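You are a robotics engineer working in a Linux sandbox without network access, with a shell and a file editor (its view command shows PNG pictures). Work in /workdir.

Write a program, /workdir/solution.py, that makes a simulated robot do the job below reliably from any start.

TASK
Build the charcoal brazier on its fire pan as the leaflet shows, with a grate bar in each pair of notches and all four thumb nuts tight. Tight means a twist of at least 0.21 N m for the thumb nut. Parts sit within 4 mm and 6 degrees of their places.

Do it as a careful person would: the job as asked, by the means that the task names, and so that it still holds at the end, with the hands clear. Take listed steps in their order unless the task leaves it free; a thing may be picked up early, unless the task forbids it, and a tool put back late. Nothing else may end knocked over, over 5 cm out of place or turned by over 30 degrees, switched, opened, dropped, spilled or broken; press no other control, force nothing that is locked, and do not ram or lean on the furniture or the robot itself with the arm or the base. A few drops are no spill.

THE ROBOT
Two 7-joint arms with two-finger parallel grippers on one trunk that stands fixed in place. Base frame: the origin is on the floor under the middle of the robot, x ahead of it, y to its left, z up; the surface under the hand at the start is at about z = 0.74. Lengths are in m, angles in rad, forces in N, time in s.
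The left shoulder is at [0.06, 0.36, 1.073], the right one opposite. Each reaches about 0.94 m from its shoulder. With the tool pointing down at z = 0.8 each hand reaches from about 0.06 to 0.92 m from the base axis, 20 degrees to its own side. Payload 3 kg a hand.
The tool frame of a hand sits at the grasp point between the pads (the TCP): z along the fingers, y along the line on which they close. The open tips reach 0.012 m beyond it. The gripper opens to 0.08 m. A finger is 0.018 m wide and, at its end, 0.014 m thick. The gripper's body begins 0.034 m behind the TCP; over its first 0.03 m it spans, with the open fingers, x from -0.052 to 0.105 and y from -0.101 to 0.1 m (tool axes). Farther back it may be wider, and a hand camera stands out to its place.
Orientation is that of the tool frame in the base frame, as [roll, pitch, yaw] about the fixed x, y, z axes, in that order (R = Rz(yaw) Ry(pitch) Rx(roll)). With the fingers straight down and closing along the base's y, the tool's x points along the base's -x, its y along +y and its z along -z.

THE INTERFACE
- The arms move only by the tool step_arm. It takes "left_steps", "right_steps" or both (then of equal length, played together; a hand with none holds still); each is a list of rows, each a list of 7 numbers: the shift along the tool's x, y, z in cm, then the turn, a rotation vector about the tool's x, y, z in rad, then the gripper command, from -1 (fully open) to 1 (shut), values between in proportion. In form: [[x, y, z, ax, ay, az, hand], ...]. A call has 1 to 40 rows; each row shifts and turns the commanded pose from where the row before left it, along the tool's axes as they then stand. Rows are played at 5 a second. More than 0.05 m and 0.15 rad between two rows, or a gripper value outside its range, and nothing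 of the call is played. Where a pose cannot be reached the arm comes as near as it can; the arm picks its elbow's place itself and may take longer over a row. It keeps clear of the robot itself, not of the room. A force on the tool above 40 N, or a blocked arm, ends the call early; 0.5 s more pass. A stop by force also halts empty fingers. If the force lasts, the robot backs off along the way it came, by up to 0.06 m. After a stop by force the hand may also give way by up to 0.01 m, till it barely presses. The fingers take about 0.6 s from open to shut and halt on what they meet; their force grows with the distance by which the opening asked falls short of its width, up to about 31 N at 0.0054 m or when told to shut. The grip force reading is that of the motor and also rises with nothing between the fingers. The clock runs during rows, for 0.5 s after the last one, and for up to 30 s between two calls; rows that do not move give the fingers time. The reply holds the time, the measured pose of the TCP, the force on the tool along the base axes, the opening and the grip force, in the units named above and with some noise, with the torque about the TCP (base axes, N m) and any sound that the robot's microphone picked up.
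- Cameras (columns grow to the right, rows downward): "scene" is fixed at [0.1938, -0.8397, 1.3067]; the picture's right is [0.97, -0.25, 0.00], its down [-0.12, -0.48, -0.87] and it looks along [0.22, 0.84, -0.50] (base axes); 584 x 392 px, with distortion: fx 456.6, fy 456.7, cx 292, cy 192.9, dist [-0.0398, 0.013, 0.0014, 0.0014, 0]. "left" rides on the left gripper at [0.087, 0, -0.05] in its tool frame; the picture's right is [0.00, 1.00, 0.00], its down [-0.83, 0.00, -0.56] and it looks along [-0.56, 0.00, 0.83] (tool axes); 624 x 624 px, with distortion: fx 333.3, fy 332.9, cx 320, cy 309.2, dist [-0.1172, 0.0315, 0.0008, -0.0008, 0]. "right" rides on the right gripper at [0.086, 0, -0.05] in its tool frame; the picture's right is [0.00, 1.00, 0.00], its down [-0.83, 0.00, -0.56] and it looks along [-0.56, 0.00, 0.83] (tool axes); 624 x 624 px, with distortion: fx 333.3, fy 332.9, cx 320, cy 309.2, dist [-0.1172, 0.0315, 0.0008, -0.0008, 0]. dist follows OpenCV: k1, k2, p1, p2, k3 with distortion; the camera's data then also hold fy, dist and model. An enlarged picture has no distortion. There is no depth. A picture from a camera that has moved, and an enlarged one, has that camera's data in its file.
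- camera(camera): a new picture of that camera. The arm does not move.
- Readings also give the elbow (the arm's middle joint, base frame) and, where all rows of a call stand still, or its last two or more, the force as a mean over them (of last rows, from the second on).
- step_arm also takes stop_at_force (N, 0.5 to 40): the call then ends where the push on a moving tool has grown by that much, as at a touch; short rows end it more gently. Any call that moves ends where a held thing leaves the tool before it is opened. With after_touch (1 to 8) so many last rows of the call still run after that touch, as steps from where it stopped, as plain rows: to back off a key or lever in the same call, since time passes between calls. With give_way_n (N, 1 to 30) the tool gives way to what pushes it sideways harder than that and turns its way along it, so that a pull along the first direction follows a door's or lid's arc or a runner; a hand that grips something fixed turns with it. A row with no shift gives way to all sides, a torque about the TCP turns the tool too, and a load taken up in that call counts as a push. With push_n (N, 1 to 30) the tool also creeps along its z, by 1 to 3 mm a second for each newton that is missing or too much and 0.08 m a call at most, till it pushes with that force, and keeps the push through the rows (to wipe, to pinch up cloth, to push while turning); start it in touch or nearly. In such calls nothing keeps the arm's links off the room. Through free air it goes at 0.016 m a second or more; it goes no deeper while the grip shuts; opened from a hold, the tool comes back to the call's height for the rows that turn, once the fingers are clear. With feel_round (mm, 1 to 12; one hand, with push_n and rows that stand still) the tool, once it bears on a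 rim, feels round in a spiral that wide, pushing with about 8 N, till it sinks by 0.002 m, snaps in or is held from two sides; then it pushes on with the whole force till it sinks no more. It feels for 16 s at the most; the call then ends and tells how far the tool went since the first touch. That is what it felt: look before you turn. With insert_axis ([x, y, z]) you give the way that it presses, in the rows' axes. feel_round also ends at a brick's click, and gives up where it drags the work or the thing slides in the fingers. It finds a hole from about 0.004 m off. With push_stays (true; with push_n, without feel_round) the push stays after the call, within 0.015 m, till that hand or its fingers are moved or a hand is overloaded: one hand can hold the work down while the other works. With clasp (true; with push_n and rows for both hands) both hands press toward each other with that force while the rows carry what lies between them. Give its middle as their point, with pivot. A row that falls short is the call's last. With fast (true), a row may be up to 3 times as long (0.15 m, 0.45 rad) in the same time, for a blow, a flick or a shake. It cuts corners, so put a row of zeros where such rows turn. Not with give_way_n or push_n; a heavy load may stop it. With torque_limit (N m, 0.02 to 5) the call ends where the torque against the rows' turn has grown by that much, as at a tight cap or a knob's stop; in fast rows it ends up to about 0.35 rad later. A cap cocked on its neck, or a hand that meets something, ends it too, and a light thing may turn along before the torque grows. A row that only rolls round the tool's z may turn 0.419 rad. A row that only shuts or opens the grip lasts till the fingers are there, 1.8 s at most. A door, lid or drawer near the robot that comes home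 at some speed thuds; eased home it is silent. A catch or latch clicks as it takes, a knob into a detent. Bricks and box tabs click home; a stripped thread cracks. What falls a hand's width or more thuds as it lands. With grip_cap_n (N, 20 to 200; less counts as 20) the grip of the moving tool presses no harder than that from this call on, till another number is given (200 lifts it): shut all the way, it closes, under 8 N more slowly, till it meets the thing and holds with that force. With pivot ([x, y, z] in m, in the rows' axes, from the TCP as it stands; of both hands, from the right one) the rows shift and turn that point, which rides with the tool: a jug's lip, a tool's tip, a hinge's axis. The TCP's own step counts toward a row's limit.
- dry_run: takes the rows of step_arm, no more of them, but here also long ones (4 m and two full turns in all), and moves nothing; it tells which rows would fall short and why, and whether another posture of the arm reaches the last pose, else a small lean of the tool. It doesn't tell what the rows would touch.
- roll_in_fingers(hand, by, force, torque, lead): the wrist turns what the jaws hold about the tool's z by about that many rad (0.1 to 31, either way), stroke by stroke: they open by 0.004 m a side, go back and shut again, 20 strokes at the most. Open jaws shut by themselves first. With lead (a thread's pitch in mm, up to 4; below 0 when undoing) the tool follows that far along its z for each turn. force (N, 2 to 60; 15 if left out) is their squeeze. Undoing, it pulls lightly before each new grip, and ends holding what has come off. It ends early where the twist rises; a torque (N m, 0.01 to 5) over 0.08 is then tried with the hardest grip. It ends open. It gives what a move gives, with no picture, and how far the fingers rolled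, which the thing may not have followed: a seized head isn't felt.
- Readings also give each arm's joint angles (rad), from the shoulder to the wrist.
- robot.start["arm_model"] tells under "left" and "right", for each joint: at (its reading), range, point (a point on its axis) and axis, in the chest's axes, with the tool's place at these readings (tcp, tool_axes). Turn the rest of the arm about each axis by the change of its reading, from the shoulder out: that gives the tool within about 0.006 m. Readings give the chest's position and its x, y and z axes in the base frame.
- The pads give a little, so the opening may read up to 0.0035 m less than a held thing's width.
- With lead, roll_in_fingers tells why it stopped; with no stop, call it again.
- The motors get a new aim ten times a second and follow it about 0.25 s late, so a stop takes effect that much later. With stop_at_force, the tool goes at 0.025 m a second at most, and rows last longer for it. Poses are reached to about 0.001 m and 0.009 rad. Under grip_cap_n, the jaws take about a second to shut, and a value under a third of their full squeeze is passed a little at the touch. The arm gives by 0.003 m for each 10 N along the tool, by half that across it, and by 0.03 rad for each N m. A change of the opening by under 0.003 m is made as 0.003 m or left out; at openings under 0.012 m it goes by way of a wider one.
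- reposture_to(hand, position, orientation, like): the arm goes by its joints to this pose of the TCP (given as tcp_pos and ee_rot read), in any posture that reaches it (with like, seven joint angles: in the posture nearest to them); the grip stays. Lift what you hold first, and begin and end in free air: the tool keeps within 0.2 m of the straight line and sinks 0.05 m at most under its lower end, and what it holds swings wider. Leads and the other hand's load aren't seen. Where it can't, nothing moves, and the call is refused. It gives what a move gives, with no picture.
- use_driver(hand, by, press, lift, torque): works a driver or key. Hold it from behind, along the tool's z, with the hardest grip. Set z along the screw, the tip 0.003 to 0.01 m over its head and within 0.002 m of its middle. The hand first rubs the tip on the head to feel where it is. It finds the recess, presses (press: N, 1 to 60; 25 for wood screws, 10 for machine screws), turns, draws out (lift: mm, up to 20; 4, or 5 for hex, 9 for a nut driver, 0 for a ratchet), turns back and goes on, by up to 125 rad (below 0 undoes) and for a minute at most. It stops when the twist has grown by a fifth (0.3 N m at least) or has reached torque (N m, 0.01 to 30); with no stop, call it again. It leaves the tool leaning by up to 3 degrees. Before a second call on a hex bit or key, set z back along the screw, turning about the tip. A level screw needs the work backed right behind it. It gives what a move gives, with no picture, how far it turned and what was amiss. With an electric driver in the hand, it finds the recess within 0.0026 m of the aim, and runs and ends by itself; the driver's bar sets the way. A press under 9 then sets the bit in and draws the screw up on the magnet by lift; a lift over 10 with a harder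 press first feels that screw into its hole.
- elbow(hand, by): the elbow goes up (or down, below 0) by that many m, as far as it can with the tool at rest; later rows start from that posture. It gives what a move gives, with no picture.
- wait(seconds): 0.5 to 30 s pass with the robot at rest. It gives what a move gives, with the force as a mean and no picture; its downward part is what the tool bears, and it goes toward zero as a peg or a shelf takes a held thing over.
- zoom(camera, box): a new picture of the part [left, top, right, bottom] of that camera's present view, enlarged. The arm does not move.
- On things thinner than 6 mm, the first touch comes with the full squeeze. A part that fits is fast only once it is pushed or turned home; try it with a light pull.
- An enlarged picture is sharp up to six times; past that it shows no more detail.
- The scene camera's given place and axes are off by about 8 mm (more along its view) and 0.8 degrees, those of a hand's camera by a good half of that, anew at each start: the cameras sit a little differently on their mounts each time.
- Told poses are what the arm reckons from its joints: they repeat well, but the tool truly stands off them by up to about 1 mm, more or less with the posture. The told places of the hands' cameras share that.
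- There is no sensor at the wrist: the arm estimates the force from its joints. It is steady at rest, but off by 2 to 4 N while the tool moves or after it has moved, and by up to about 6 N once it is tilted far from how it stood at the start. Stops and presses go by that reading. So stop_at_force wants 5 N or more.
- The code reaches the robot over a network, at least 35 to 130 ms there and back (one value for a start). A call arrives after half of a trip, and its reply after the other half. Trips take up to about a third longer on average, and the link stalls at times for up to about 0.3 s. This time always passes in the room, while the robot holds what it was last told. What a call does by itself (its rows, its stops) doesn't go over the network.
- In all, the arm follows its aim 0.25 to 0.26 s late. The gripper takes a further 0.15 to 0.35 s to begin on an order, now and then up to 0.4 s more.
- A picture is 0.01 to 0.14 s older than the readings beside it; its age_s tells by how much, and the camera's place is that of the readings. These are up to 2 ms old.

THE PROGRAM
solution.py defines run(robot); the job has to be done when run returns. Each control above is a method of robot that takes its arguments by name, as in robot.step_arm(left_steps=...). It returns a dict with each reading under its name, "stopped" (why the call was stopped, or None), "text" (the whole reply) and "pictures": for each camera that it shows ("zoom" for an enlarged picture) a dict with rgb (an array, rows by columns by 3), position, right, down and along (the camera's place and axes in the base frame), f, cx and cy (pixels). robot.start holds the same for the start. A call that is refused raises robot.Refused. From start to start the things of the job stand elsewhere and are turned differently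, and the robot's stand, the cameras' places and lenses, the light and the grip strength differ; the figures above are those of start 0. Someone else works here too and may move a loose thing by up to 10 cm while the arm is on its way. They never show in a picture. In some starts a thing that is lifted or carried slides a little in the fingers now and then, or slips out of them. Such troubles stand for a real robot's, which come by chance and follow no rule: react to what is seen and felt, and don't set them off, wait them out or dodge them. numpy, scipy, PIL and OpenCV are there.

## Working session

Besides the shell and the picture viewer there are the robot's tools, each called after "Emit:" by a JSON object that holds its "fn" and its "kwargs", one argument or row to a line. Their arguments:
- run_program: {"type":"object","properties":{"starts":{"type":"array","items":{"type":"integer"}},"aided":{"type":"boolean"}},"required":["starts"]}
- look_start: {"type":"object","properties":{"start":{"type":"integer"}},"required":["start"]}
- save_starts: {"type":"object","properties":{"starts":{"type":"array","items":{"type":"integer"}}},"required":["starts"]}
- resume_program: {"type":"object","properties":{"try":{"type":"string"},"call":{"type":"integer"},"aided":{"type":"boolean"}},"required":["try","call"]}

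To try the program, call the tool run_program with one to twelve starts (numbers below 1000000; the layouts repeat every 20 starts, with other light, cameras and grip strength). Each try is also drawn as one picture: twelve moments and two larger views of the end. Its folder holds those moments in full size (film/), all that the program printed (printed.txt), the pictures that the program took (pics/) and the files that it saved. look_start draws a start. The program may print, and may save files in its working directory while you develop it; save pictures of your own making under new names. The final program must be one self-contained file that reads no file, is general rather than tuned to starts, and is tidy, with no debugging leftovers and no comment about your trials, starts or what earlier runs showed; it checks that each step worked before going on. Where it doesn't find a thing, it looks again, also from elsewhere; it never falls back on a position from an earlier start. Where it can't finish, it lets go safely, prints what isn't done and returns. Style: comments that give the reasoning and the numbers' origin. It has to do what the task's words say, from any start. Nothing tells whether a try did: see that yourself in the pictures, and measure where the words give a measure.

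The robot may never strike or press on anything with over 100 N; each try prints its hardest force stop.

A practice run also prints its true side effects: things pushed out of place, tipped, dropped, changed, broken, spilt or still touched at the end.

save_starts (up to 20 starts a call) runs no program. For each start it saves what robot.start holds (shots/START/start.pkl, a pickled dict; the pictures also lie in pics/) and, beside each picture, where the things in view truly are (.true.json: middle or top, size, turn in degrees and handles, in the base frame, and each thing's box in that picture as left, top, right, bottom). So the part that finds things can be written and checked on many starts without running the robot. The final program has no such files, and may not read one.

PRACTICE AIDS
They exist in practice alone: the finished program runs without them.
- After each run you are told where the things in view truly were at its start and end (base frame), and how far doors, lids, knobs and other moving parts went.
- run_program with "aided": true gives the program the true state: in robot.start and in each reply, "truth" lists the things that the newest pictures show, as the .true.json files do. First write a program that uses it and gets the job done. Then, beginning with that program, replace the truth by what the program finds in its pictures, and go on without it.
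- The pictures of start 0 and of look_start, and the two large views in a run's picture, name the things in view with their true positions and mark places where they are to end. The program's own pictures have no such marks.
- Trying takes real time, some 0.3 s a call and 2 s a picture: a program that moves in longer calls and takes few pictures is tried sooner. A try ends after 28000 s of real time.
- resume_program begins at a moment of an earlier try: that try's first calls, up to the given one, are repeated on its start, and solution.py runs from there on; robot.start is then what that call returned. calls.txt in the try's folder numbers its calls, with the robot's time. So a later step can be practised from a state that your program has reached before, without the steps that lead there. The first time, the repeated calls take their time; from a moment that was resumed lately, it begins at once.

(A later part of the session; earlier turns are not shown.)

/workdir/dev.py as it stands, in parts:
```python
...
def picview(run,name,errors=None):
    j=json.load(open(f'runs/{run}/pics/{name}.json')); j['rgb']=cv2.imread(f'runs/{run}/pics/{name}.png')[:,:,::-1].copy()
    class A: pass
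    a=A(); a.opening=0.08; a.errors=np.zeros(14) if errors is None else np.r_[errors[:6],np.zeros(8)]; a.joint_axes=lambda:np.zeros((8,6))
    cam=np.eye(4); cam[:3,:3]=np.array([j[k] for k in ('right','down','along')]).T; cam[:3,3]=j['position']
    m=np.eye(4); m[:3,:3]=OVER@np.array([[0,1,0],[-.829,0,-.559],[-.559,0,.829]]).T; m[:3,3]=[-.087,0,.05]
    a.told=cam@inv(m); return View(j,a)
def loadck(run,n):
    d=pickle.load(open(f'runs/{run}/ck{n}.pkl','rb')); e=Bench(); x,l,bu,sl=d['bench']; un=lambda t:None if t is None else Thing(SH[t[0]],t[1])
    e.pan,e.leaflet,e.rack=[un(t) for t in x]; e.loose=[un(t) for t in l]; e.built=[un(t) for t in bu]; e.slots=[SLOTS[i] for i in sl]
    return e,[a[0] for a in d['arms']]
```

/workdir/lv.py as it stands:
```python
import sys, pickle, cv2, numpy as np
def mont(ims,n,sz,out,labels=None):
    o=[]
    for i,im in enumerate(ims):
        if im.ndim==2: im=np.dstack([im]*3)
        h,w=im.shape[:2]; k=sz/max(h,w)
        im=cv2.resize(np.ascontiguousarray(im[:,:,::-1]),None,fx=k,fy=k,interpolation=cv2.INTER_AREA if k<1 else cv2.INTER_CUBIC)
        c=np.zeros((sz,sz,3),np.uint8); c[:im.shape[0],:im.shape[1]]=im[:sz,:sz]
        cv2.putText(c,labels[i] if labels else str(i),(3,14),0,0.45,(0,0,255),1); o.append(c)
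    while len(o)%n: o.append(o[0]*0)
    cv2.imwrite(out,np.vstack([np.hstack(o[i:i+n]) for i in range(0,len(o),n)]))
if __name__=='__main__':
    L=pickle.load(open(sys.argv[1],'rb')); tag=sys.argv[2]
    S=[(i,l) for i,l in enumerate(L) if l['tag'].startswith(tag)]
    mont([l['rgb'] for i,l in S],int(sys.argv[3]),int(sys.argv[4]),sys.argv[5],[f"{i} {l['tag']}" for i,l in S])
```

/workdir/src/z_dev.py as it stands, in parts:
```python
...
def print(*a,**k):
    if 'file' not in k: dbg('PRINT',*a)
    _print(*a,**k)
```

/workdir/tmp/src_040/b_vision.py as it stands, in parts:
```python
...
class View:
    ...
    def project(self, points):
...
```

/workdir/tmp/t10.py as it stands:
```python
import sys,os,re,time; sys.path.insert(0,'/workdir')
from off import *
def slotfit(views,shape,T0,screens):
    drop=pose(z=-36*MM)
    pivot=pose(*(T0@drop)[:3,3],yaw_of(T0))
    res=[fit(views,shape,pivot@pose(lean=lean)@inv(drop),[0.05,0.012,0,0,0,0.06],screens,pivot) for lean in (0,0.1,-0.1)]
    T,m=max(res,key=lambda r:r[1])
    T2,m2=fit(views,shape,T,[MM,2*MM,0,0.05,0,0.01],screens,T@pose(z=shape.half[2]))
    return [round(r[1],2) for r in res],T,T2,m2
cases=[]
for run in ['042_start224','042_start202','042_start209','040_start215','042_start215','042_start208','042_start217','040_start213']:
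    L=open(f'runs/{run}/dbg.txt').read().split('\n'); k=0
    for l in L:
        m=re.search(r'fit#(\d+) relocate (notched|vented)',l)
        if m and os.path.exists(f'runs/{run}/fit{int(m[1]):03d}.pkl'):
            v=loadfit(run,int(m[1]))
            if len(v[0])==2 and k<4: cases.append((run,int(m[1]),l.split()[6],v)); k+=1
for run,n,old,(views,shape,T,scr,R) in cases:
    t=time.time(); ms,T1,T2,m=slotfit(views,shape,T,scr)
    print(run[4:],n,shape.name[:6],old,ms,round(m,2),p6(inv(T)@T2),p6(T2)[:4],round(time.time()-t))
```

```bash
cd /workdir && timeout 550 ./py tmp/t10.py; cat src/z_dev.py | head -150
```

```text
start224 121 notche 0.60 [0.6, 0.33, 0.36] 0.6 [ 1.1 -0.7  0.   0.2 -0.   0. ] [427.2 -94.3 791.   65.6] 1
start224 132 notche 0.06 [0.37, 0.54, 0.32] 0.55 [20.3 -3.6 -0.2  0.2  0.   6.1] [478.8 -96.7 790.8  65.6] 1
start224 157 notche 0.03 [0.31, 0.29, 0.52] 0.53 [-20.3   3.8  -0.2  -0.1  -0.   -6.1] [ 479.3  -97.2  790.8 -114.4] 1
start224 182 notche 0.02 [0.31, 0.11, 0.52] 0.52 [-21.4   4.5  -0.2  -0.4  -0.   -6.1] [ 479.1  -97.1  790.8 -114.5] 1
start202 100 vented 0.40 [0.4, 0.72, 0.25] 0.72 [-0.2 -3.4 -0.2 -0.2  0.   5.8] [ 636.4 -267.8  790.8  100.2] 1
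start202 125 vented 0.19 [0.42, 0.23, 0.75] 0.78 [ 0.2  7.2 -0.2  0.2  0.  -6.1] [ 636.2 -267.8  790.8  100.1] 1
start202 148 vented 0.20 [0.42, 0.23, 0.75] 0.77 [-0.8  8.6 -0.2 -0.5 -0.  -6.1] [ 636.  -267.8  790.8  100.1] 1
start202 171 vented 0.25 [0.39, 0.73, 0.15] 0.76 [-1.3 -5.  -0.2 -0.  -0.   6.2] [ 636.  -267.6  790.8  -79.9] 1
start209 127 vented 0.05 [0.29, 0.28, 0.3] 0.3 [39.1 11.3 -0.2  0.7 -0.  -5.5] [ 571.2 -237.5  790.8   92.2] 2
start209 163 vented 0.05 [0.24, 0.26, 0.29] 0.33 [39.8 12.2 -0.1  0.8  0.1 -6.5] [ 570.6 -237.3  790.9   92.3] 2
start209 186 vented 0.06 [0.22, 0.29, 0.27] 0.29 [-39.6 -11.8  -0.2   0.7   0.    5.2] [ 571.  -236.8  790.8  -87.8] 2
start209 211 vented 0.03 [0.27, 0.3, 0.26] 0.3 [-39.  -11.2  -0.2   0.4   0.    4.9] [ 571.5 -237.9  790.8  -88.1] 1
start215 90 vented 0.44 [0.44, 0.77, 0.2] 0.79 [-0.3 -4.2 -0.2 -0.3  0.   6. ] [ 546.  -196.5  790.8  101.9] 1
start215 101 notche 0.05 [0.3, 0.52, 0.09] 0.53 [  0.4 -11.4  -0.2  -0.2  -0.    6. ] [ 421.  -222.7  790.8  102. ] 1
start215 126 notche 0.26 [0.26, 0.46, 0.24] 0.47 [ 1.5 -4.4 -0.2 -0.4  0.   6. ] [ 464.8 -213.4  790.8  101.9] 1
start215 151 notche 0.33 [0.33, 0.28, 0.55] 0.56 [-2.2  4.2 -0.2 -0.2  0.  -6. ] [ 420.6 -222.1  790.8  -78.1] 1
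start215 81 vented 0.45 [0.45, 0.78, 0.4] 0.78 [ 0.3 -3.9 -0.2 -0.  -0.   5.9] [ 501.5 -206.2  790.8  102. ] 2
start215 103 notche 0.52 [0.52, 0.27, 0.37] 0.52 [ 0.5 -2.4  0.   0.1  0.   0.1] [ 412.  -224.9  791.   102.1] 1
start215 114 notche 0.56 [0.56, 0.32, 0.33] 0.56 [ 0.5 -2.3  0.   0.1  0.   0. ] [ 455.9 -215.6  791.   102.1] 1
start208 84 notche 0.60 [0.6, 0.36, 0.36] 0.6 [-0.2 -0.5  0.  -0.   0.   0. ] [ 511.1 -297.6  791.    90.7] 1
start208 95 notche 0.57 [0.57, 0.34, 0.33] 0.57 [ 0.  -0.4  0.   0.  -0.   0.1] [ 556.1 -296.8  791.    90.7] 1
start217 80 notche 0.59 [0.59, 0.38, 0.37] 0.59 [ 0.4 -0.1  0.  -0.   0.  -0.1] [ 513.2 -200.3  791.    74.7] 1
start217 91 notche 0.59 [0.59, 0.38, 0.35] 0.59 [ 0.4 -0.1  0.   0.   0.   0. ] [ 469.7 -188.5  791.    74.8] 1
start213 111 notche 0.56 [0.56, 0.36, 0.36] 0.56 [-1.1 -1.6  0.   0.2  0.   0.1] [ 345.  -252.   791.   -96.5] 1

# ---- development hooks
import re, pickle, time, os, sys, traceback
import warnings; warnings.simplefilter('ignore')
np.set_printoptions(precision=4, suppress=True, linewidth=200)
_ws=[]; _gf=[0]; _log=open('dbg.txt','w'); _n=[0]; _B=[None]; _calls=[0]
_p0=print; _odd=set()
def dbg(*a): _p0(f'[{_calls[0]}]',*a,file=_log,flush=True)
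def p6(T): return np.r_[T[:3,3]*1000,np.degrees(angles(T))].round(1)
def dump(view): return dict(view.__dict__, arm=view.arm.side, fields={})
_fit=fit
def fit(views,shape,T,freedom,screens=(),about=None,step=MM):
    R,m=_fit(views,shape,T,freedom,screens,about,step)
    who=sys._getframe(1).f_code.co_name
    if who=='<genexpr>': who='relocate'
    quiet=who in ('sight_stud','fit_held')
    if who=='sight_stud' and sys._getframe(2).f_code.co_name!='calibrate': _marks.append(round(m,2))
    if who not in ('search','update','fit_held') and not (who=='sight_stud' and sys._getframe(2).f_code.co_name=='calibrate'):
        _n[0]+=1; A=T if about is None else about
        if not quiet: dbg(f'  fit#{_n[0]}',who,shape.name,f'{m:.2f}',p6(inv(A)@R@inv(T)@A))
        ims=[]
        for v in views[:3]:
            im=((v.rgb/255.)**0.75*255).astype(np.uint8); e=v.edges_of(shape,R,screens)
            for u,w in v.project(apply(R,e[:,:3])): cv2.circle(im,(int(u*16),int(w*16)),16,(0,255,255),-1,cv2.LINE_AA,4)
            ims.append(im)
        cv2.imwrite(f'fit{_n[0]:03d}.jpg',np.hstack(ims)[:,:,::-1])
        if m<0.6 or who=='inspect': pickle.dump(([dump(v) for v in views],shape.name,T,freedom,[(s.shape.name,s.T) for s in screens],about,step,R,m),open(f'fit{_n[0]:03d}.pkl','wb'))
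    return R,m
class Spy:
    def __init__(s,r): s.r=r; s.start=r.start; s.Refused=r.Refused
    def __getattr__(s,k):
        f=getattr(s.r,k)
        def g(**kw):
            r=f(**kw); _calls[0]+=1
            if k=='step_arm' and _B[0] and _B[0].arm: _gf[0]=r.get(_B[0].arm.side+'_grasp_force')
            if k=='step_arm' and _B[0] and _B[0].arm: _ws.append(r.get(_B[0].arm.side+'_width'))
            if k=='dry_run':
                if 'every row' not in r['text']: dbg('  dry',sys._getframe(4).f_code.co_name,re.sub(r' hand would fall short| \(1 is at the shoulder\)','',r['text'])[:130])
            elif k not in ('camera','zoom'):
                a=_B[0].arm.side if _B[0] and _B[0].arm else 'left'
                if (r['stopped'] and 'changed by as much' not in r['stopped']) or k not in ('step_arm','wait','reposture_to') or 'push_n' in kw or 'sound' in r['text'] or 'short' in r['text'] or 'leant' in r['text'] or 'heard' in r['text']:
                    t=' '.join(l for l in r['text'].split('\n') if not l.startswith(('left_','right_','chest','time_s')))
                    t=re.sub(r'(left|right) joints allow a turn[^\]]*\]','',t).replace("the force on the tool changed by as much as was asked; the commanded pose now lies on the row's line, as far along as the tool got",'FORCE')
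                    dbg('  ',k,a,'p',np.array(r[a+'_tcp_pos']),'F',r[a+'_contact_force'],'w',r[a+'_width'],'|',t[:330])
            if r.get('truth') and k=='camera':
                _B[0].truth=r['truth']; a=_B[0].arm
                for t in r['truth']:
                    key=(t['name'],*np.round(t['centre'],2))
                    if t.get('tilt') is not None and 3<t['tilt']%90<87 and not (a and a.held) and 'leaflet' not in t['name'] and key not in _odd: _odd.add(key); dbg('  ODD',t['name'],t['centre'],t['yaw'],t['tilt'])
                if a and a.held:
                    c=[t for t in r['truth'] if t['name'].split()[-1]==a.held.shape.name.split()[-1] and np.linalg.norm(t['centre']-a.T[:3,3])<0.08]
                    if c: dbg('  true in hand',(apply(inv(a.told),c[0]['centre'])*1000).round(1),'tilt',c[0].get('tilt'))
            return r
        return g
def traced(cls,name,after=None):
    f=getattr(cls,name)
    def g(s,*a,**k):
        t0=time.process_time()
        try: r=f(s,*a,**k)
        except Trouble as e: dbg(name,'TROUBLE',e); raise
        dbg(name,*(after(s,r,*a) if after else ()),f'{time.process_time()-t0:.0f}s')
        return r
    setattr(cls,name,g)
traced(Builder,'calibrate',lambda s,r:(s.arm.side,p6(s.bench.pan.T),(s.arm.errors*1000).round(1)))
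traced(Bench,'update',lambda s,r,v:([(t.shape.name[:7],*(t.at[:2]*1000).round().astype(int).tolist()) for t in s.loose],))
traced(Builder,'take',lambda s,r,p,g:(s.arm.side,p.shape.name,p6(p.T)[[0,1,3]],'w',s.arm.opening,'g',_gf[0],'F',s.arm.force,'q',s.arm.joints.round(1)))
_off=[]
def _lo(s,r,*a):
    o=list(_off); _off.clear(); return (round(r*1000,1),o,p6(inv(a[0])@s.arm.T),s.arm.force)
traced(Builder,'lower',_lo)
traced(Builder,'inspect',lambda s,r,*a:(r and p6(inv(a[0].T)@r.T),))
traced(Builder,'holds_fast',lambda s,r,*a:(r,[round((w-0.027)*1e4) for w in _ws[-13:-1]]))
traced(Builder,'shunt',lambda s,r,*a:(r,a[0].shape.name,p6(a[0].T)))
traced(Builder,'grip_anew')
traced(Builder,'drag',lambda s,r,*a:(r,p6(a[0].T)))
traced(Builder,'stroke',lambda s,r,*a:(a[1],p6(a[2][0]),p6(a[2][-1])))
traced(Builder,'set_down',lambda s,r,*a:(p6(a[0]),))
traced(Builder,'set_in',lambda s,r,*a:([round(w*1e4) for w in _ws[-12:]],))
traced(Builder,'probe',lambda s,r,*a:(r,round((s.arm.T[2,3]-a[0][2,3])*1000,1),s.arm.force))
traced(Builder,'stand_up',lambda s,r,*a:(r,p6(a[0].T)))
traced(Builder,'reach_round',lambda s,r,*a:(r,))
traced(Arm,'unwind',lambda s,r:(s.side,))
traced(Builder,'pick_for')
traced(Builder,'turn_over',lambda s,r,*a:(s.arm.side,s.arm.opening))
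traced(Builder,'detours',lambda s,r,*a:([[(T[:2,3]*1000).round().tolist() for T in w] for w in r[:1]],len(r)))
traced(Builder,'find_pan',lambda s,r,*a:(p6(s.bench.pan.T),))

_rows=Arm.rows
def rows(s,targets,*a,**k):
    s.aim=targets[-1]; return _rows(s,targets,*a,**k)
Arm.rows=rows
_play=Arm.play
def play(s,rows,**o):
    r=_play(s,rows,**o)
    if VERBOSE and s.held and sys._getframe(2).f_code.co_name=='approach': _off.append(p6(inv(s.aim)@s.T)[:2].tolist())
    return r
Arm.play=play
VERBOSE=False
SHAPES={x.name:x for x in (POST,WIND,SIDE,BAR,RAIL,NUT,STUD,PAN,RACK,LEAFLET,FALLEN,UPTURNED)}
def _th(t): return None if t is None else (t.shape.name,t.T)
def _un(t): return None if t is None else Thing(SHAPES[t[0]],t[1])
def checkpoint(b):
    e=b.bench
    pickle.dump(dict(start={k:b.robot.start[k] for k in ('arm_model','chest position')},arms=[(a.errors,a.asked,b.pan_for.get(a)) for a in b.arms],arm=b.arms.index(b.arm),
      ground=e.ground,bench=([_th(t) for t in (e.pan,e.leaflet,e.rack)],[_th(t) for t in e.loose],[_th(t) for t in e.built],[i for i,x in enumerate(SLOTS) if any(x is y for y in e.slots)])),open(f'ck{_calls[0]}.pkl','wb'))
    dbg('checkpoint',len(e.built))
def resumed(robot):
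    folder,call,*real=open('/workdir/resume.txt').read().replace('recover','').split(); _calls[0]=int((real or [call])[0])
    d=pickle.load(open(f'/workdir/runs/{folder}/ck{call}.pkl','rb'))
    spy=Spy(robot); spy.start={**robot.start,**d['start']}
    b=Builder(spy); _B[0]=b
    for a,(er,asked,pan) in zip(b.arms,d['arms']): a.errors,a.asked,b.pan_for[a]=er,asked,pan
    b.arm=b.arms[d['arm']]; e=b.bench; x,l,bu,sl=d['bench']
    e.pan,e.leaflet,e.rack=[_un(t) for t in x]; e.loose=[_un(t) for t in l]; e.built=[_un(t) for t in bu]; e.slots=[SLOTS[i] for i in sl]
    P=np.vstack([apply(t.T,t.shape.skin)[:,:2] for t in e.loose+[e.pan]]); e.ground=d.get('ground',np.array([P.min(0),P.max(0)]))
    return b
def begin(robot):
    if robot.start['time_s']>1: return resumed(robot)
    b=Builder(Spy(robot)); _B[0]=b; b.persist(b.prepare); b.arm.read(b.robot.wait(seconds=0.5)); checkpoint(b); return b

_marks=[]
def _pm(s,r,*a):
    m=list(_marks); _marks.clear(); return (p6(s.bench.pan.T)[[0,1,3]],m,f'#{_n[0]}')
traced(Builder,'measure_pan',_pm)
_fh=fit_held
def fit_held(views,shape,T,slide):
    R,m=_fh(views,shape,T,slide); _n[0]+=1
    dbg(f'  fit#{_n[0]} held',f'{m:.2f}',p6(T)[[0,2]],'->',p6(R))
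    ims=[]
    for v in views:
        im=((v.rgb/255.)**0.75*255).astype(np.uint8); e=v.edges_of(shape,v.hand@R)
        for u,w in v.project(apply(v.hand@R,e[:,:3])): cv2.circle(im,(int(u*16),int(w*16)),16,(0,255,255),-1,cv2.LINE_AA,4)
        ims.append(im)
    cv2.imwrite(f'fit{_n[0]:03d}.jpg',np.hstack(ims)[:,:,::-1])
    pickle.dump(([dump(v) for v in views],shape.name,T,slide,[],None,None,R,m),open(f'fit{_n[0]:03d}.pkl','wb'))
    return R,m

_grip=Arm.grip
def grip(s,o):
    r=_grip(s,o); return r
_print=print
def print(*a,**k):
    if 'file' not in k: dbg('PRINT',*a)
    _print(*a,**k)
```

```bash
cd /workdir && grep -h "slipped out" runs/0[234]*/printed.txt | sort | uniq -c; grep -l "plate slipped" runs/*/printed.txt; ls runs | tail -60 | tr '\n' ' '; echo; grep -h "relocate notched" runs/04[02]_*/dbg.txt | awk '{print $7}' | sort -n | uniq -c | tr '\n' ' '
```

```text
      9 Setback: the grate bar slipped out of the fingers.
      2 Setback: the notched side plate slipped out of the fingers.
     16 Setback: the post slipped out of the fingers.
     16 Setback: the thumb nut slipped out of the fingers.
      7 Setback: the top rail slipped out of the fingers.
      2 Setback: the upturned nut slipped out of the fingers.
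      5 Setback: the vented wind plate slipped out of the fingers.
      3 Trying again, as the post slipped out of the fingers.
runs/032_start112/printed.txt
runs/040_start215/printed.txt
runs/042_start202/printed.txt
runs/042_start209/printed.txt
runs/042_start215/printed.txt
030_start10 030_start11 030_start13 030_start15 030_start4 030_start5 030_start7 031_start5 032_start1 032_start10 032_start102 032_start108 032_start109 032_start112 032_start116 032_start117 032_start118 032_start119 032_start4 033_start1 034_start1 035_start1 035_start103 035_start104 035_start105 035_start107 035_start110 035_start112 035_start113 035_start116 035_start117 036_start0 037_start113 038_start1 039_start1 040_start200 040_start203 040_start204 040_start205 040_start206 040_start210 040_start211 040_start212 040_start213 040_start214 040_start215 040_start216 041_start200 042_start200 042_start201 042_start202 042_start204 042_start207 042_start208 042_start209 042_start215 042_start217 042_start218 042_start219 042_start224 
      1 0.02       2 0.03       3 0.05       3 0.06       1 0.26       1 0.33       2 0.37       2 0.38       1 0.39       3 0.40       1 0.41       3 0.43       4 0.44       2 0.45       3 0.46       3 0.47       3 0.48       7 0.49       7 0.50       4 0.51       6 0.52       5 0.53       4 0.54       8 0.55       7 0.56       7 0.57       4 0.58       7 0.59      10 0.60       8 0.61       6 0.62       7 0.63       3 0.64       1 0.66 
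```

```bash
cd /workdir && cat src/z_run1.py src/z_inj.py; cat dev.py | head -60; cat off.py; cat lg.sh; cat tmp/pics.py
```

```text
def run(robot):
    try:
        b=begin(robot)
        if robot.start['time_s']>1 and 'recover' in open('/workdir/resume.txt').read(): b.recover()
        for place in PLACES[len(b.bench.built):STOP]:
            if not b.persist(b.build_in,place): print('FAILED'); break
            b.arm.read(b.robot.wait(seconds=0.5)); checkpoint(b)
        b.persist(b.withdraw); print('END',len(b.bench.built))
    except Exception: print(traceback.format_exc()[-900:])
STOP=18

# ---- fault injection for testing the recoveries
import random
_rng=random.Random(); _due=[None]; P_DROP=0.3; P_SLIDE=0.4
_take=Builder.take
def take(s,part,grasp):
    _due[0]=None
    if part.shape in PLATES and _rng.random()<P_SLIDE:
        up,tilt=_rng.uniform(0.004,0.011),_rng.choice((0,0,0.05,-0.05)); dbg('INJECT slide',round(up*1000,1),tilt)
        _take(s,part,grasp@pose(0,0,up,0,tilt)); s.arm.held.T=pose(0,0,up,0,tilt)@s.arm.held.T; return
    _take(s,part,grasp)
    if part.shape not in PLATES and grasp is HANDLING[part.shape].grasp and part.shape is not UPTURNED and _rng.random()<P_DROP: _due[0]=_rng.uniform(0.15,1)
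Builder.take=take
_play2=Arm.play
def play(s,rows,**o):
    if s.held and _due[0] and len(rows)>6:
        k=int(_due[0]*len(rows)); _due[0]=None; name=s.held.shape.name; _play2(s,rows[:max(k,1)],exact=False); s.held=None
        dbg('INJECT drop',name,p6(inv(_B[0].bench.pan.T)@s.T)[:4]); s.grip(s.opening+0.014); s.grip(0)
        raise Trouble(f"the {name} was let go")
    return _play2(s,rows,**o)
Arm.play=play
def persist(s,step,*arguments):
    lost=0
    for attempt in range(10):
        try: step(*arguments,again=attempt>0); return True
        except (Trouble,s.robot.Refused) as trouble:
            dbg('PRINT',trouble); lost+='was found' in str(trouble)
            if lost>=2: break
    return False
Builder.persist=persist
def run(robot):
    try:
        _rng.seed(int(robot.start['pictures']['scene']['rgb'].astype(int).sum())); b=begin(robot); failed=[]
        for i,place in enumerate(PLACES):
            if not b.persist(b.build_in,place):
                failed.append(i); dbg('FAILED',i)
                if place.shape not in (BAR,NUT): break
            b.arm.read(b.robot.wait(seconds=0.5)); checkpoint(b)
        b.persist(b.withdraw); print('END',len(b.bench.built),failed)
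    except Exception: print(traceback.format_exc()[-900:])
import glob, pickle, numpy as np, cv2, sys
np.set_printoptions(precision=4, suppress=True, linewidth=200)
exec(''.join(open(f).read() for f in sorted(glob.glob('src/[a-y]_*.py'))), globals())
from lv import mont
FLIPD=np.diag([-1.,1,-1])
class FakeArm:
    def __init__(s,l,errors=None):
        s.told=np.eye(4); s.told[:3,:3]=l['R']@FLIPD; s.told[:3,3]=l['p']; s.opening=l['w']; s.errors=np.zeros(13) if errors is None else errors
    def joint_axes(s): return np.zeros((7,6))
def draw(view,things,screens=(),col=(0,255,255),im=None):
    im=((view.rgb/255.)**0.75*255).astype(np.uint8) if im is None else im
    for t in things:
        e=view.edges_of(t.shape,t.T,[s for s in screens if s is not t])
        for u,v in view.project(apply(t.T,e[:,:3])): cv2.circle(im,(int(u*16),int(v*16)),12,col,-1,cv2.LINE_AA,4)
    return im
def undump(d):
    v=View.__new__(View); v.__dict__.update(d); v.fields={}; return v
def load(s):
    f=glob.glob(f'runs/009_start{s}/log.pkl')+glob.glob(f'runs/007_start{s}/log.pkl')
    o=pickle.load(open(f[0],'rb'))
    return [undump(d) for d in o['survey']], o
def ray(v,uv):
    p=cv2.undistortPoints(np.array([[uv]],float),np.array([[v.f[0],0,v.centre[0]],[0,v.f[1],v.centre[1]],[0,0,1]]),None if v.dist is None else np.array(v.dist))[0,0]
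    d=v.T[:3,:3]@np.r_[p,1]; return v.eye,d/np.linalg.norm(d)
def tri(obs):
    A=0;b=0
    for v,uv in obs:
        e,d=ray(v,uv); M=np.eye(3)-np.outer(d,d); A=A+M; b=b+M@e
    return np.linalg.solve(A,b)
def onz(v,uv,z):
    e,d=ray(v,uv); return e+d*(z-e[2])/d[2]
STARTS=[0,1,2,3,4,5,6,7,8,9,11,12,13,14]
SH={x.name:x for x in (POST,WIND,SIDE,BAR,RAIL,NUT,STUD,PAN,RACK,LEAFLET,FALLEN,UPTURNED)}
def p6(T): return np.r_[T[:3,3]*1000,np.degrees(angles(T))].round(1)
def loadfit(run,n):
    V,name,T,fr,scr,about,step,R,m=pickle.load(open(f'runs/{run}/fit{n:03d}.pkl','rb'))
    return [undump(v) for v in V],SH[name],T,[Thing(SH[a],b) for a,b in scr],R
import json
def picview(run,name,errors=None):
    j=json.load(open(f'runs/{run}/pics/{name}.json')); j['rgb']=cv2.imread(f'runs/{run}/pics/{name}.png')[:,:,::-1].copy()
    class A: pass
    a=A(); a.opening=0.08; a.errors=np.zeros(14) if errors is None else np.r_[errors[:6],np.zeros(8)]; a.joint_axes=lambda:np.zeros((8,6))
    cam=np.eye(4); cam[:3,:3]=np.array([j[k] for k in ('right','down','along')]).T; cam[:3,3]=j['position']
    m=np.eye(4); m[:3,:3]=OVER@np.array([[0,1,0],[-.829,0,-.559],[-.559,0,.829]]).T; m[:3,3]=[-.087,0,.05]
    a.told=cam@inv(m); return View(j,a)
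def loadck(run,n):
    d=pickle.load(open(f'runs/{run}/ck{n}.pkl','rb')); e=Bench(); x,l,bu,sl=d['bench']; un=lambda t:None if t is None else Thing(SH[t[0]],t[1])
    e.pan,e.leaflet,e.rack=[un(t) for t in x]; e.loose=[un(t) for t in l]; e.built=[un(t) for t in bu]; e.slots=[SLOTS[i] for i in sl]
    return e,[a[0] for a in d['arms']]
from dev import *
import time
class R:
    Refused=Exception
    def __init__(s,n): s.start=pickle.load(open(f'shots/{n}/start.pkl','rb'))
def mk(run,ck,n):
    b=Builder(R(n)); b.bench,_=loadck(run,ck); e=b.bench
    P=np.vstack([apply(t.T,t.shape.skin)[:,:2] for t in e.loose+[e.pan]]); e.ground=np.array([P.min(0),P.max(0)])
    def cv(arm,*sp): b.arm=arm; return all(arm.radius(T)>0.2 and arm.radius(T)<0.83 and not arm.crowds(T) for T in sp)
    b.can_visit=cv
    b.take=lambda p,g:(print('   take',b.arm.side,p.shape.name,p6(p.T),p6(g)),e.loose.remove(p),setattr(b,'sh',p.shape))
    b.set_down=lambda T:(print('   set',p6(T)),e.loose.append(Thing(b.sh,T)))
    b.stroke=lambda p,o,path:print('   stroke',b.arm.side,p6(p.T),p6(path[0]),p6(path[-1]))
    return b
if __name__=='__main__':
  for n,ck in ((0,132),(1,136),(3,136),(4,121),(6,136),(11,132),(13,136),(14,136)):
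    b=mk(f'026_start{n}',ck,n); t=time.time(); print(n,b.bench.ground.ravel(),b.bench.pan.at); b.make_room(); print('  t',round(time.time()-t,1))
#!/bin/bash
# lg.sh run [from-call] [to-call] [width]
awk -v n=${2:-0} -v m=${3:-99999} '{c=$1; gsub(/[\[\]]/,"",c); if (c+0>=n && c+0<=m) print}' runs/$1/dbg.txt | grep -v "relocate\|fit#.* inspect\|update\|pick_for [0-9]\|set_in [0-9]\|checkpoint\|PRINT" | sed 's/  */ /g; s/\[ /[/g; s/ [0-9]*s$//; s/ q \[.*//; s/stopped in row . (.* hand): //; s/the force on the tool changed by.*/FORCE/; s/the [a-z]* tool went since the first touch/went/' | cut -c1-${4:-170}
import os,sys,re
def pics(run):
    """picture file for each camera call"""
    d=f'runs/{run}/pics/'
    fs=sorted([x[:-5] for x in os.listdir(d) if x.endswith('json')],key=lambda x:int(x.split('_')[0]))
    return fs
if __name__=='__main__':
    run=sys.argv[1]; fs=pics(run); print(len(fs),fs[:6],fs[-3:])
    calls=[l.split() for l in open(f'runs/{run}/calls.txt')]
    cams=[c for c in calls if c[-1] in('camera','zoom')]; print(len(cams))
    fs=[f for f in fs if not f.startswith('000_')]
    print([(c[0],f) for c,f in zip(cams,fs) if int(sys.argv[2])<=int(c[0])<=int(sys.argv[3])])
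```

```bash
cd /workdir && for r in 032_start112 040_start215 042_start202 042_start209 042_start215; do echo == $r; grep -n -B7 -A2 "PRINT.*plate slipped" runs/$r/dbg.txt | cut -c1-190; done
```

```text
== 032_start112
158-[552]   fit#91 relocate notched side plate 0.55 [-0.  -0.2 -0.   0.1  0.   0. ]
159-[556] take right notched side plate [ 507.9 -154.1   73.2] w 0.0024 g 27.3 F [-0.7 -0.5 -1.1] q [ 0.8  0.2 -0.3  2.4  0.2  0.5 -1. ] 1s
160-[556] detours [[[550.0, -24.0], [551.0, 344.0]]] 4 0s
161-[557]   dry set_in right: row 6, 7 (row 6: the arm is stretched; short by 0.076 m and 0.0 rad; another posture of the arm reaches the last pose)
162-[558]   dry set_in right: row 4, 5 (row 4: the arm is stretched; short by 0.072 m and 0.262 rad; another posture of the arm reaches the last pose)
163-[560]    step_arm right p [ 0.5092 -0.1527  0.9601] F [-1.3, 0.4, 0.2] w 0.0 |  stopped in row 4 (right hand): the held thing left the tool; the commanded pose is now the measured one
164-[560] set_in TROUBLE the notched side plate slipped out of the fingers
165:[560] PRINT Setback: the notched side plate slipped out of the fingers.
166-[563] unwind right 0s
167-[570] measure_pan [400.6 159.3  -0.1] [0.73, 0.6, 0.49, 0.52] #95 0s
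--
246-[794]   dry put_back right: row 2, 3, 4, 5 (row 2: the arm is stretched; short by 0.01 m and 0.122 rad; another posture of the arm reaches the last pos
247-[795]   dry put_back right: row 2, 3, 4, 5 (row 2: the arm is stretched; short by 0.016 m and 0.175 rad; another posture of the arm reaches the last po
248-[796] detours [[[553.0, 345.0], [552.0, -23.0]]] 4 0s
249-[797]   dry travel right: row 2, 3, 4, 5 (row 2: the arm is stretched; short by 0.01 m and 0.122 rad; another posture of the arm reaches the last pos
250-[798]   dry travel right: row 2, 3, 4, 5 (row 2: the arm is stretched; short by 0.016 m and 0.175 rad; another posture of the arm reaches the last po
251-[800]    step_arm right p [ 0.4478 -0.0522  0.9987] F [-0.6, 0.9, 0.1] w 0.0 |  heard: thud stopped in row 13 (right hand): the held thing left the tool; the commanded pose is now the me
252-[800] set_down TROUBLE the notched side plate slipped out of the fingers
253:[800] PRINT Setback: the notched side plate slipped out of the fingers.
254-[801]    step_arm right p [ 0.4476 -0.052   0.999 ] F [-0.6, 0.4, 0.2] w 0.0101 |  heard: thud
255-[803] unwind right 0s
== 040_start215
97-[404] measure_pan [450.8 109.3  -0. ] [0.75, 0.6, 0.61, 0.65] #64 0s
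98-[412]   fit#65 relocate vented wind plate 0.74 [ 0.4 -1.  -0.  -0.1  0.   0. ]
99-[415]   fit#66 relocate vented wind plate 0.81 [ 0.   0.4 -0.   0.   0.   0. ]
100-[417]   fit#67 relocate vented wind plate 0.78 [ 0.  -0.4  0.   0.1  0.   0. ]
101-[421] take right vented wind plate [ 542.6 -196.9  102. ] w 0.002 g 38.9 F [ 0.4 -0.9 -0.8] q [ 0.2  0.3  0.1  2.4 -0.1  0.5 -1.4] 1s
102-[423]    step_arm right p [ 0.5459 -0.2159  0.9609] F [0.1, 0.8, 1.6] w 0.0 |  stopped in row 4 (right hand): the held thing left the tool; the commanded pose is now the measured one
103-[423] set_in TROUBLE the vented wind plate slipped out of the fingers
104:[423] PRINT Setback: the vented wind plate slipped out of the fingers.
105-[426] unwind right 0s
106-[429]   ODD vented wind plate [0.545, -0.196, 0.791] -78.0 6
== 042_start202
109-[400] pick_for 0s
110-[407] measure_pan [501.1  10.3   0. ] [0.72, 0.62, 0.7, 0.54] #68 1s
111-[415]   fit#69 relocate vented wind plate 0.76 [ 0.2 -0.1 -0.  -0.1  0.   0. ]
112-[418]   fit#70 relocate vented wind plate 0.71 [ 0.   0.1 -0.   0.   0.   0. ]
113-[420]   fit#71 relocate vented wind plate 0.78 [-0.  -0.1 -0.   0.   0.   0. ]
114-[424]    step_arm right p [ 0.6357 -0.2845  0.8543] F [-1.1, -0.5, 0.1] w 0.0 |  stopped in row 4 (right hand): the held thing left the tool; the commanded pose is now the measured one
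115-[424] take TROUBLE the vented wind plate slipped out of the fingers
116:[424] PRINT Setback: the vented wind plate slipped out of the fingers.
117-[428] unwind right 0s
118-[431]   ODD vented wind plate [0.635, -0.268, 0.791] -80.0 6
--
149-[534] pick_for 0s
150-[541] measure_pan [500.8  10.1  -0. ] [0.74, 0.65, 0.68, 0.54] #99 1s
151-[549]   fit#100 relocate vented wind plate 0.40 [-0.  -7.5  0.  -0.2  0.   0. ]
152-[552]   fit#101 relocate vented wind plate 0.74 [ 0.  -0.5  0.   0.1  0.   0. ]
153-[554]   fit#102 relocate vented wind plate 0.78 [ 0.  -0.   0.  -0.1  0.   0. ]
154-[558]    step_arm right p [ 0.6435 -0.2846  0.8541] F [-1.4, 0.4, -1.0] w 0.0 |  stopped in row 4 (right hand): the held thing left the tool; the commanded pose is now the measured one
155-[558] take TROUBLE the vented wind plate slipped out of the fingers
156:[558] PRINT Setback: the vented wind plate slipped out of the fingers.
157-[562] unwind right 0s
158-[565]   ODD notched side plate [0.508, -0.29, 0.791] -80.0 4
== 042_start209
137-[486]   fit#95 held 0.72 [ 18.2 -39.1] -> [ 15.9   0.1 -39.2   0.2   2.9   0. ]
138-[486]   fit#96 held 0.72 [ 18.2 -39.1] -> [ 15.5   0.1 -39.5   0.2   3.4   0. ]
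139-[489] lower -0.2 [] [ 0.7  0.5 -0.2 -0.4  0.   0.2] [1.1 0.6 3. ] 0s
140-[490]    step_arm right p [ 0.4499 -0.008   0.8447] F [-0.4, -0.7, 7.4] w 0.0022 | 
141-[495]    step_arm right p [ 0.4496 -0.0091  0.87  ] F [0.9, 0.9, -0.9] w 0.0 |  stopped in row 4 (right hand): the held thing left the tool; the commanded pose is now the measured one
142-[495] grip_anew TROUBLE the vented wind plate slipped out of the fingers
143-[495] set_in TROUBLE the vented wind plate slipped out of the fingers
144:[495] PRINT Setback: the vented wind plate slipped out of the fingers.
145-[499] unwind right 0s
146-[506] measure_pan [450.1   8.6  -0.1] [0.75, 0.61, 0.6, 0.55] #100 1s
== 042_start215
75-[309] pick_for 0s
76-[316] measure_pan [450.9 109.2  -0. ] [0.75, 0.6, 0.61, 0.64] #53 1s
77-[324]   fit#54 relocate vented wind plate 0.79 [ 0.2 -0.5  0.   0.   0.   0. ]
78-[327]   fit#55 relocate vented wind plate 0.86 [0.  0.1 0.  0.  0.  0. ]
79-[329]   fit#56 relocate vented wind plate 0.79 [0.  0.1 0.  0.  0.  0. ]
80-[333]    step_arm right p [ 0.5007 -0.2239  0.8541] F [0.4, -1.3, -0.3] w 0.0 |  stopped in row 4 (right hand): the held thing left the tool; the commanded pose is now the measured one
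81-[333] take TROUBLE the vented wind plate slipped out of the fingers
82:[333] PRINT Setback: the vented wind plate slipped out of the fingers.
83-[337] unwind right 0s
84-[340]   ODD vented wind plate [0.501, -0.205, 0.791] -78.0 6
```

```bash
cd /workdir && grep -c "grip_anew" runs/0[34]*/dbg.txt | grep -v ":0"; for r in runs/032_* runs/04[02]_*; do awk -v r=$r '/take (left|right) (vented|notched)/{p=1;next} /\] take /{p=0} p&&/true in hand/{print r,$0; }' $r/dbg.txt; done | sed 's/runs.//; s/true in hand//; s/  */ /g' | awk '{z=$(NF-2); gsub(/\]/,"",z); if (z+0<-40.5 || $NF+0>0) print}' | head -60
```

```text
runs/035_start1/dbg.txt:3
runs/035_start104/dbg.txt:1
runs/035_start105/dbg.txt:2
runs/035_start107/dbg.txt:2
runs/035_start110/dbg.txt:1
runs/035_start116/dbg.txt:1
runs/035_start117/dbg.txt:1
runs/040_start213/dbg.txt:1
runs/042_start208/dbg.txt:3
runs/042_start209/dbg.txt:1
032_start102 [595] [ -2.4 0.1 -41.7] tilt 0
032_start112 [668] [ 0.1 -0.1 -46.2] tilt 1
032_start112 [791] [ -0.9 -0.6 -45.1] tilt 0
032_start116 [592] [ 16. -0.7 -37.5] tilt 1
032_start116 [707] [ 15.9 -0.8 -37.3] tilt 1
032_start116 [1062] [ 17.2 -0.3 -38.6] tilt 1
032_start119 [476] [ -2.2 0.2 -37. ] tilt 1
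032_start4 [327] [ 17.3 -0.4 -37.8] tilt 1
040_start204 [473] [ -0.7 -0.1 -41.4] tilt 0
040_start206 [675] [ -0. 0.5 -41.3] tilt 0
040_start211 [427] [ 16.8 1.2 -43. ] tilt 3
040_start213 [633] [ -1. 0.2 -44.7] tilt 0
040_start213 [647] [ -1.4 -0.2 -43.7] tilt 0
040_start215 [338] [ 16.2 0.1 -43.2] tilt 4
040_start216 [360] [ 18.2 -0.9 -37.6] tilt 1
040_start216 [429] [ 19.1 0.1 -38.2] tilt 1
042_start208 [454] [ 18.8 0.5 -38.3] tilt 1
042_start215 [440] [ 18.7 0.3 -38.2] tilt 1
042_start224 [524] [ 17.8 0.4 -41.3] tilt 2
042_start224 [681] [ -1.7 -0.6 -38.1] tilt 1
```

```bash
cd /workdir && for x in "040_start213 625 680" "042_start208 445 560" "040_start211 415 450" "040_start215 330 360" "042_start224 515 545"; do set -- $x; echo "== $x"; ./lg.sh $1 $2 $3 150 | grep -v "dry\|measure_pan\|unwind"; done
```

```text
== 040_start213 625 680
[630] take left notched side plate [345.1 -252. -96.5] w 0.0022 g 42.1 F [-1.5 0.4 -1.6]
[633] true in hand [-1. 0.2 -44.7] tilt 0
[635] fit#114 held 0.71 [-1.6 -37.9] -> [-1. 0.8 -40.7 0.2 -2.5 0. ]
[635] fit#115 held 0.82 [-1.6 -37.9] -> [-4.8 0.2 -48.2 -0.3 3. -0. ]
[638] lower 6.5 [] [-0.1 1. 6.5 0.1 0.3 0.1] [-1.2 0.7 0.3]
[639] step_arm left p [0.3987 0.0083 0.8519] F [-1.6, 1.6, 8.2] w 0.002 | 
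[644] grip_anew
[647] true in hand [-1.4 -0.2 -43.7] tilt 0
[649] fit#116 held 0.88 [-2.2 -37.9] -> [-2.4 0.4 -43.3 -0. 0.6 0. ]
[649] fit#117 held 0.87 [-2.2 -37.9] -> [-3. 0.3 -44.6 -0.1 1.4 -0. ]
[675] probe 0 76.3 [-0.8 0.2 0.2]
[677] lower 5.1 [] [1.2 -0.4 5.1 -0.2 0.1 0.2] [-2.4 1.9 7. ]
== 042_start208 445 560
[445] lower -0.1 [] [0.3 -1. -0.1 0.2 -0.1 -0.2] [-1.1 -1.6 2.3]
[446] step_arm right p [0.5014 -0.0077 0.845 ] F [-0.7, -1.0, 5.5] w 0.002 | stops so far: 2, the hardest at 40 N
[451] grip_anew
[454] true in hand [18.8 0.5 -38.3] tilt 1
[456] fit#76 held 0.65 [18.4 -38.4] -> [18.6 -0.3 -36.8 -0. 0.6 -0. ]
[456] fit#77 held 0.64 [18.4 -38.4] -> [18.6 -0.3 -36.8 -0. 0.6 -0. ]
[482] probe 0 76.9 [-0.4 -1.3 -0.7]
[484] lower 0.0 [] [0.5 -0.5 0. -0. -0.1 0. ] [-0.1 -1.5 -0.6]
[484] set_in [20, 20, 20, 20, 20, 20, 20, 20, 20, 20, 20, 20]
[494] inspect [0.5 -1.4 -0. 0. 0. 0. ]
[520] take right notched side plate [511. -297.6 90.6] w 0.002 g 42.0 F [0. 0.1 -1.5]
[523] true in hand [-1.9 0.3 -38.4] tilt 0
[525] fit#87 held 0.50 [-1.9 -38.5] -> [-3.8 0.1 -37.4 -0. 1.2 -0. ]
[525] fit#88 held 0.48 [-1.9 -38.5] -> [-4.2 0.1 -37.3 -0.1 1.9 -0. ]
[551] probe 0 76.4 [-0.9 0.4 0.7]
[553] lower 0.1 [] [-0.9 -0.4 0.1 0. 0.1 -0. ] [-1.1 -1.2 1.4]
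[553] set_in [20, 20, 20, 20, 20, 20, 20, 20, 20, 20, 20, 20]
== 040_start211 415 450
[424] take right vented wind plate [511.7 -251.8 78.9] w 0.0021 g 38.2 F [-0.3 0.2 -1. ]
[427] true in hand [16.8 1.2 -43. ] tilt 3
[429] fit#70 held 0.64 [18.5 -39.8] -> [17.9 0. -42.3 -0. 2.6 -0. ]
[429] fit#71 held 0.68 [18.5 -39.8] -> [15.1 0.2 -46.7 0.1 6. -0. ]
[449] probe 1 87.8 [0.3 2.3 6.5]
== 040_start215 330 360
[335] take right vented wind plate [498.3 -206.3 102. ] w 0.002 g 39.5 F [-1.9 0.4 -2.3]
[338] true in hand [16.2 0.1 -43.2] tilt 4
[340] fit#57 held 0.69 [17.5 -38.5] -> [17.7 -0.1 -40.4 0.2 1. 0. ]
[340] fit#58 held 0.66 [17.5 -38.5] -> [15.4 -0.4 -43.8 -0.1 4.1 0. ]
[358] probe 1 92.9 [1.9 2. 6.7]
== 042_start224 515 545
[521] take right vented wind plate [507.8 -133.2 65.6] w 0.0021 g 44.3 F [1.9 1.6 -2.7]
[524] true in hand [17.8 0.4 -41.3] tilt 2
[526] fit#102 held 0.75 [18.4 -39.5] -> [17.2 0.6 -42.3 0.1 2.4 0. ]
[526] fit#103 held 0.72 [18.4 -39.5] -> [16.9 0.6 -42.7 0.1 2.8 0. ]
```

```bash
cd /workdir && cat tmp/m1.py; ./py tmp/m1.py tmp/o.jpg runs/042_start200/pics/{1349_right,1352_right,1363_left,1367_left}.png; grep -h "ODD" runs/*/dbg.txt | grep -v "plate" | awk '{$1="";print}' | sort | uniq | cut -c1-100 | head -70
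```

```text
import cv2,numpy as np,sys
ims=[cv2.imread(f) for f in sys.argv[2:]]
H=420
ims=[cv2.resize(i,(int(i.shape[1]*H/i.shape[0]),H),interpolation=cv2.INTER_AREA) for i in ims]
rows=[];cur=[];w=0
for i in ims:
    if w+i.shape[1]>1700 and cur: rows.append(cur);cur=[];w=0
    cur.append(i);w+=i.shape[1]
rows.append(cur); W=max(sum(i.shape[1] for i in r) for r in rows)
cv2.imwrite(sys.argv[1],np.vstack([np.pad(np.hstack(r),((0,0),(0,W-sum(i.shape[1] for i in r)),(0,0))) for r in rows]))
 ODD grate bar [0.589, 0.147, 0.812] -54.0 61
 ODD grate bar [0.596, 0.141, 0.81] -52.0 63
 ODD top rail [0.501, 0.337, 0.763] -90.0 170
```

View /workdir/tmp/o.jpg

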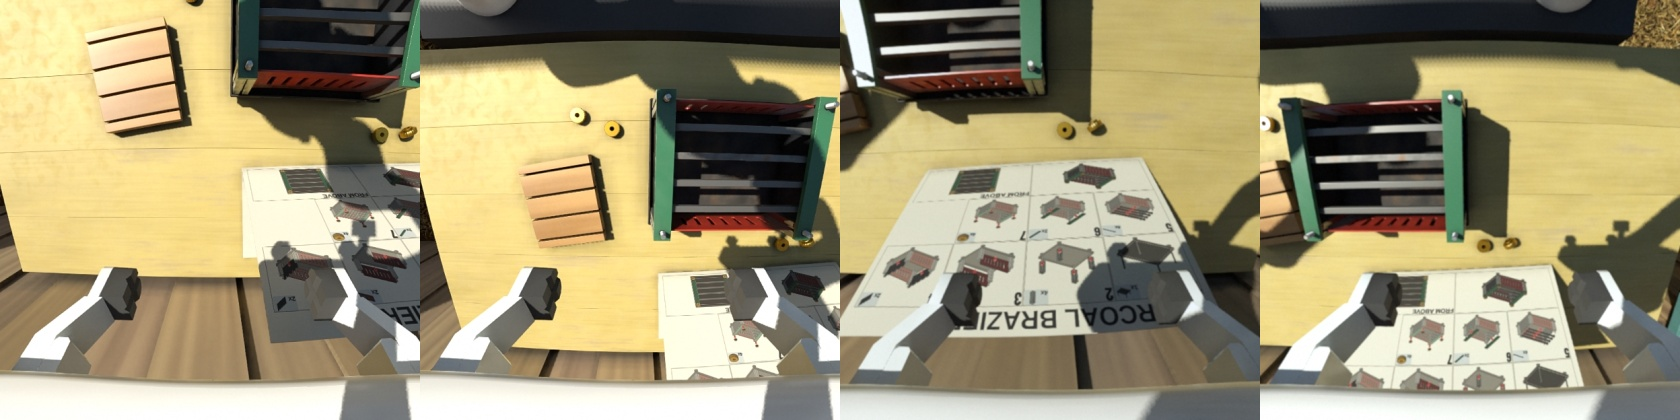

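```bash
cd /workdir && cat > tmp/c1.py <<'E'
import sys; sys.path.insert(0,'/workdir')
from dev import *
run='042_start200'; e,errs=loadck(run,1250)
ims=[]
for n in ['1349_right','1352_right','1363_left','1367_left','1373_left']:
    v=picview(run,n,errs[0 if 'left' in n else 1]); u,w=v.project(np.array([0.563,0.26,0.754])).astype(int); print(n,u,w)
    im=np.pad(v.rgb,((40,40),(40,40),(0,0)))[w+10:w+70,u+10:u+70]
    if im.size: ims.append(cv2.resize(im,(330,330),interpolation=cv2.INTER_CUBIC))
cv2.imwrite('tmp/o.jpg',np.hstack(ims)[:,:,::-1])
E
./py tmp/c1.py; grep -n "nut" runs/042_start200/printed.txt | head; ./lg.sh 042_start200 1250 1400 150 | grep -v dry | head -20
```

```text
1349_right 594 199
1352_right 564 362
1363_left 364 189
1367_left 359 363
1373_left 124 195
3:Setback: the thumb nut slipped out of the fingers.
4:Setback: the thumb nut slipped out of the fingers.
5:Setback: no thumb nut was found that can be taken.
6:Setback: no thumb nut was found that can be taken.
7:Setback: no thumb nut was found that can be taken.
8:Setback: no thumb nut was found that can be taken.
9:Setback: no thumb nut was found that can be taken.
10:Setback: no thumb nut was found that can be taken.
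11:Setback: no thumb nut was found that can be taken.
12:Setback: no thumb nut was found that can be taken.
[1253] unwind right
[1260] measure_pan [399.6 61.3 -0. ] [0.71, 0.5, 0.63] #204
[1271] take right thumb nut [581.2 -81.3 157.5] w 0.0274 g 29.2 F [2.2 0.5 -0.6]
[1271] detours [[[561.0, 256.0]]] 6
[1273] step_arm right p [0.5694 0.1171 0.9233] F [0.1, 0.5, 0.7] w 0.0 | heard: thud stopped in row 10 (right hand): the held thing left the tool; the
[1273] set_in TROUBLE the thumb nut slipped out of the fingers
[1277] unwind right
[1284] measure_pan [399.3 60.9 -0. ] [0.75, 0.69, 0.57, 0.6] #212
[1298] unwind left
[1312] unwind right
[1320] inspect None
[1327] measure_pan [399.4 61.1 -0. ] [0.73, 0.54, 0.62] #217
[1338] take right thumb nut [335.7 -139.6 90. ] w 0.0278 g 29.3 F [1.3 2.7 -2. ]
[1338] detours [[[560.0, -134.0], [561.0, 257.0]]] 5
[1341] true in hand [-1.5 -0.6 -8. ] tilt 1
[1342] fit#222 held 0.79 [-0.7 -9.5] -> [-1.5 -0.5 -9. 0. -0.7 -0.8]
[1342] fit#223 held 0.79 [-0.7 -9.5] -> [-1.5 -0.5 -9. 0. -0.7 -0.8]
[1342] detours [] 0
[1349] lower -0.6 [] [-0.8 0. -0.6 -0.1 -0.1 -0.4] [2.6 2.6 0.6]
[1349] set_in [396, 396, 396, 278, 278, 278, 278, 278, 278, 278, 278, 278]
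```

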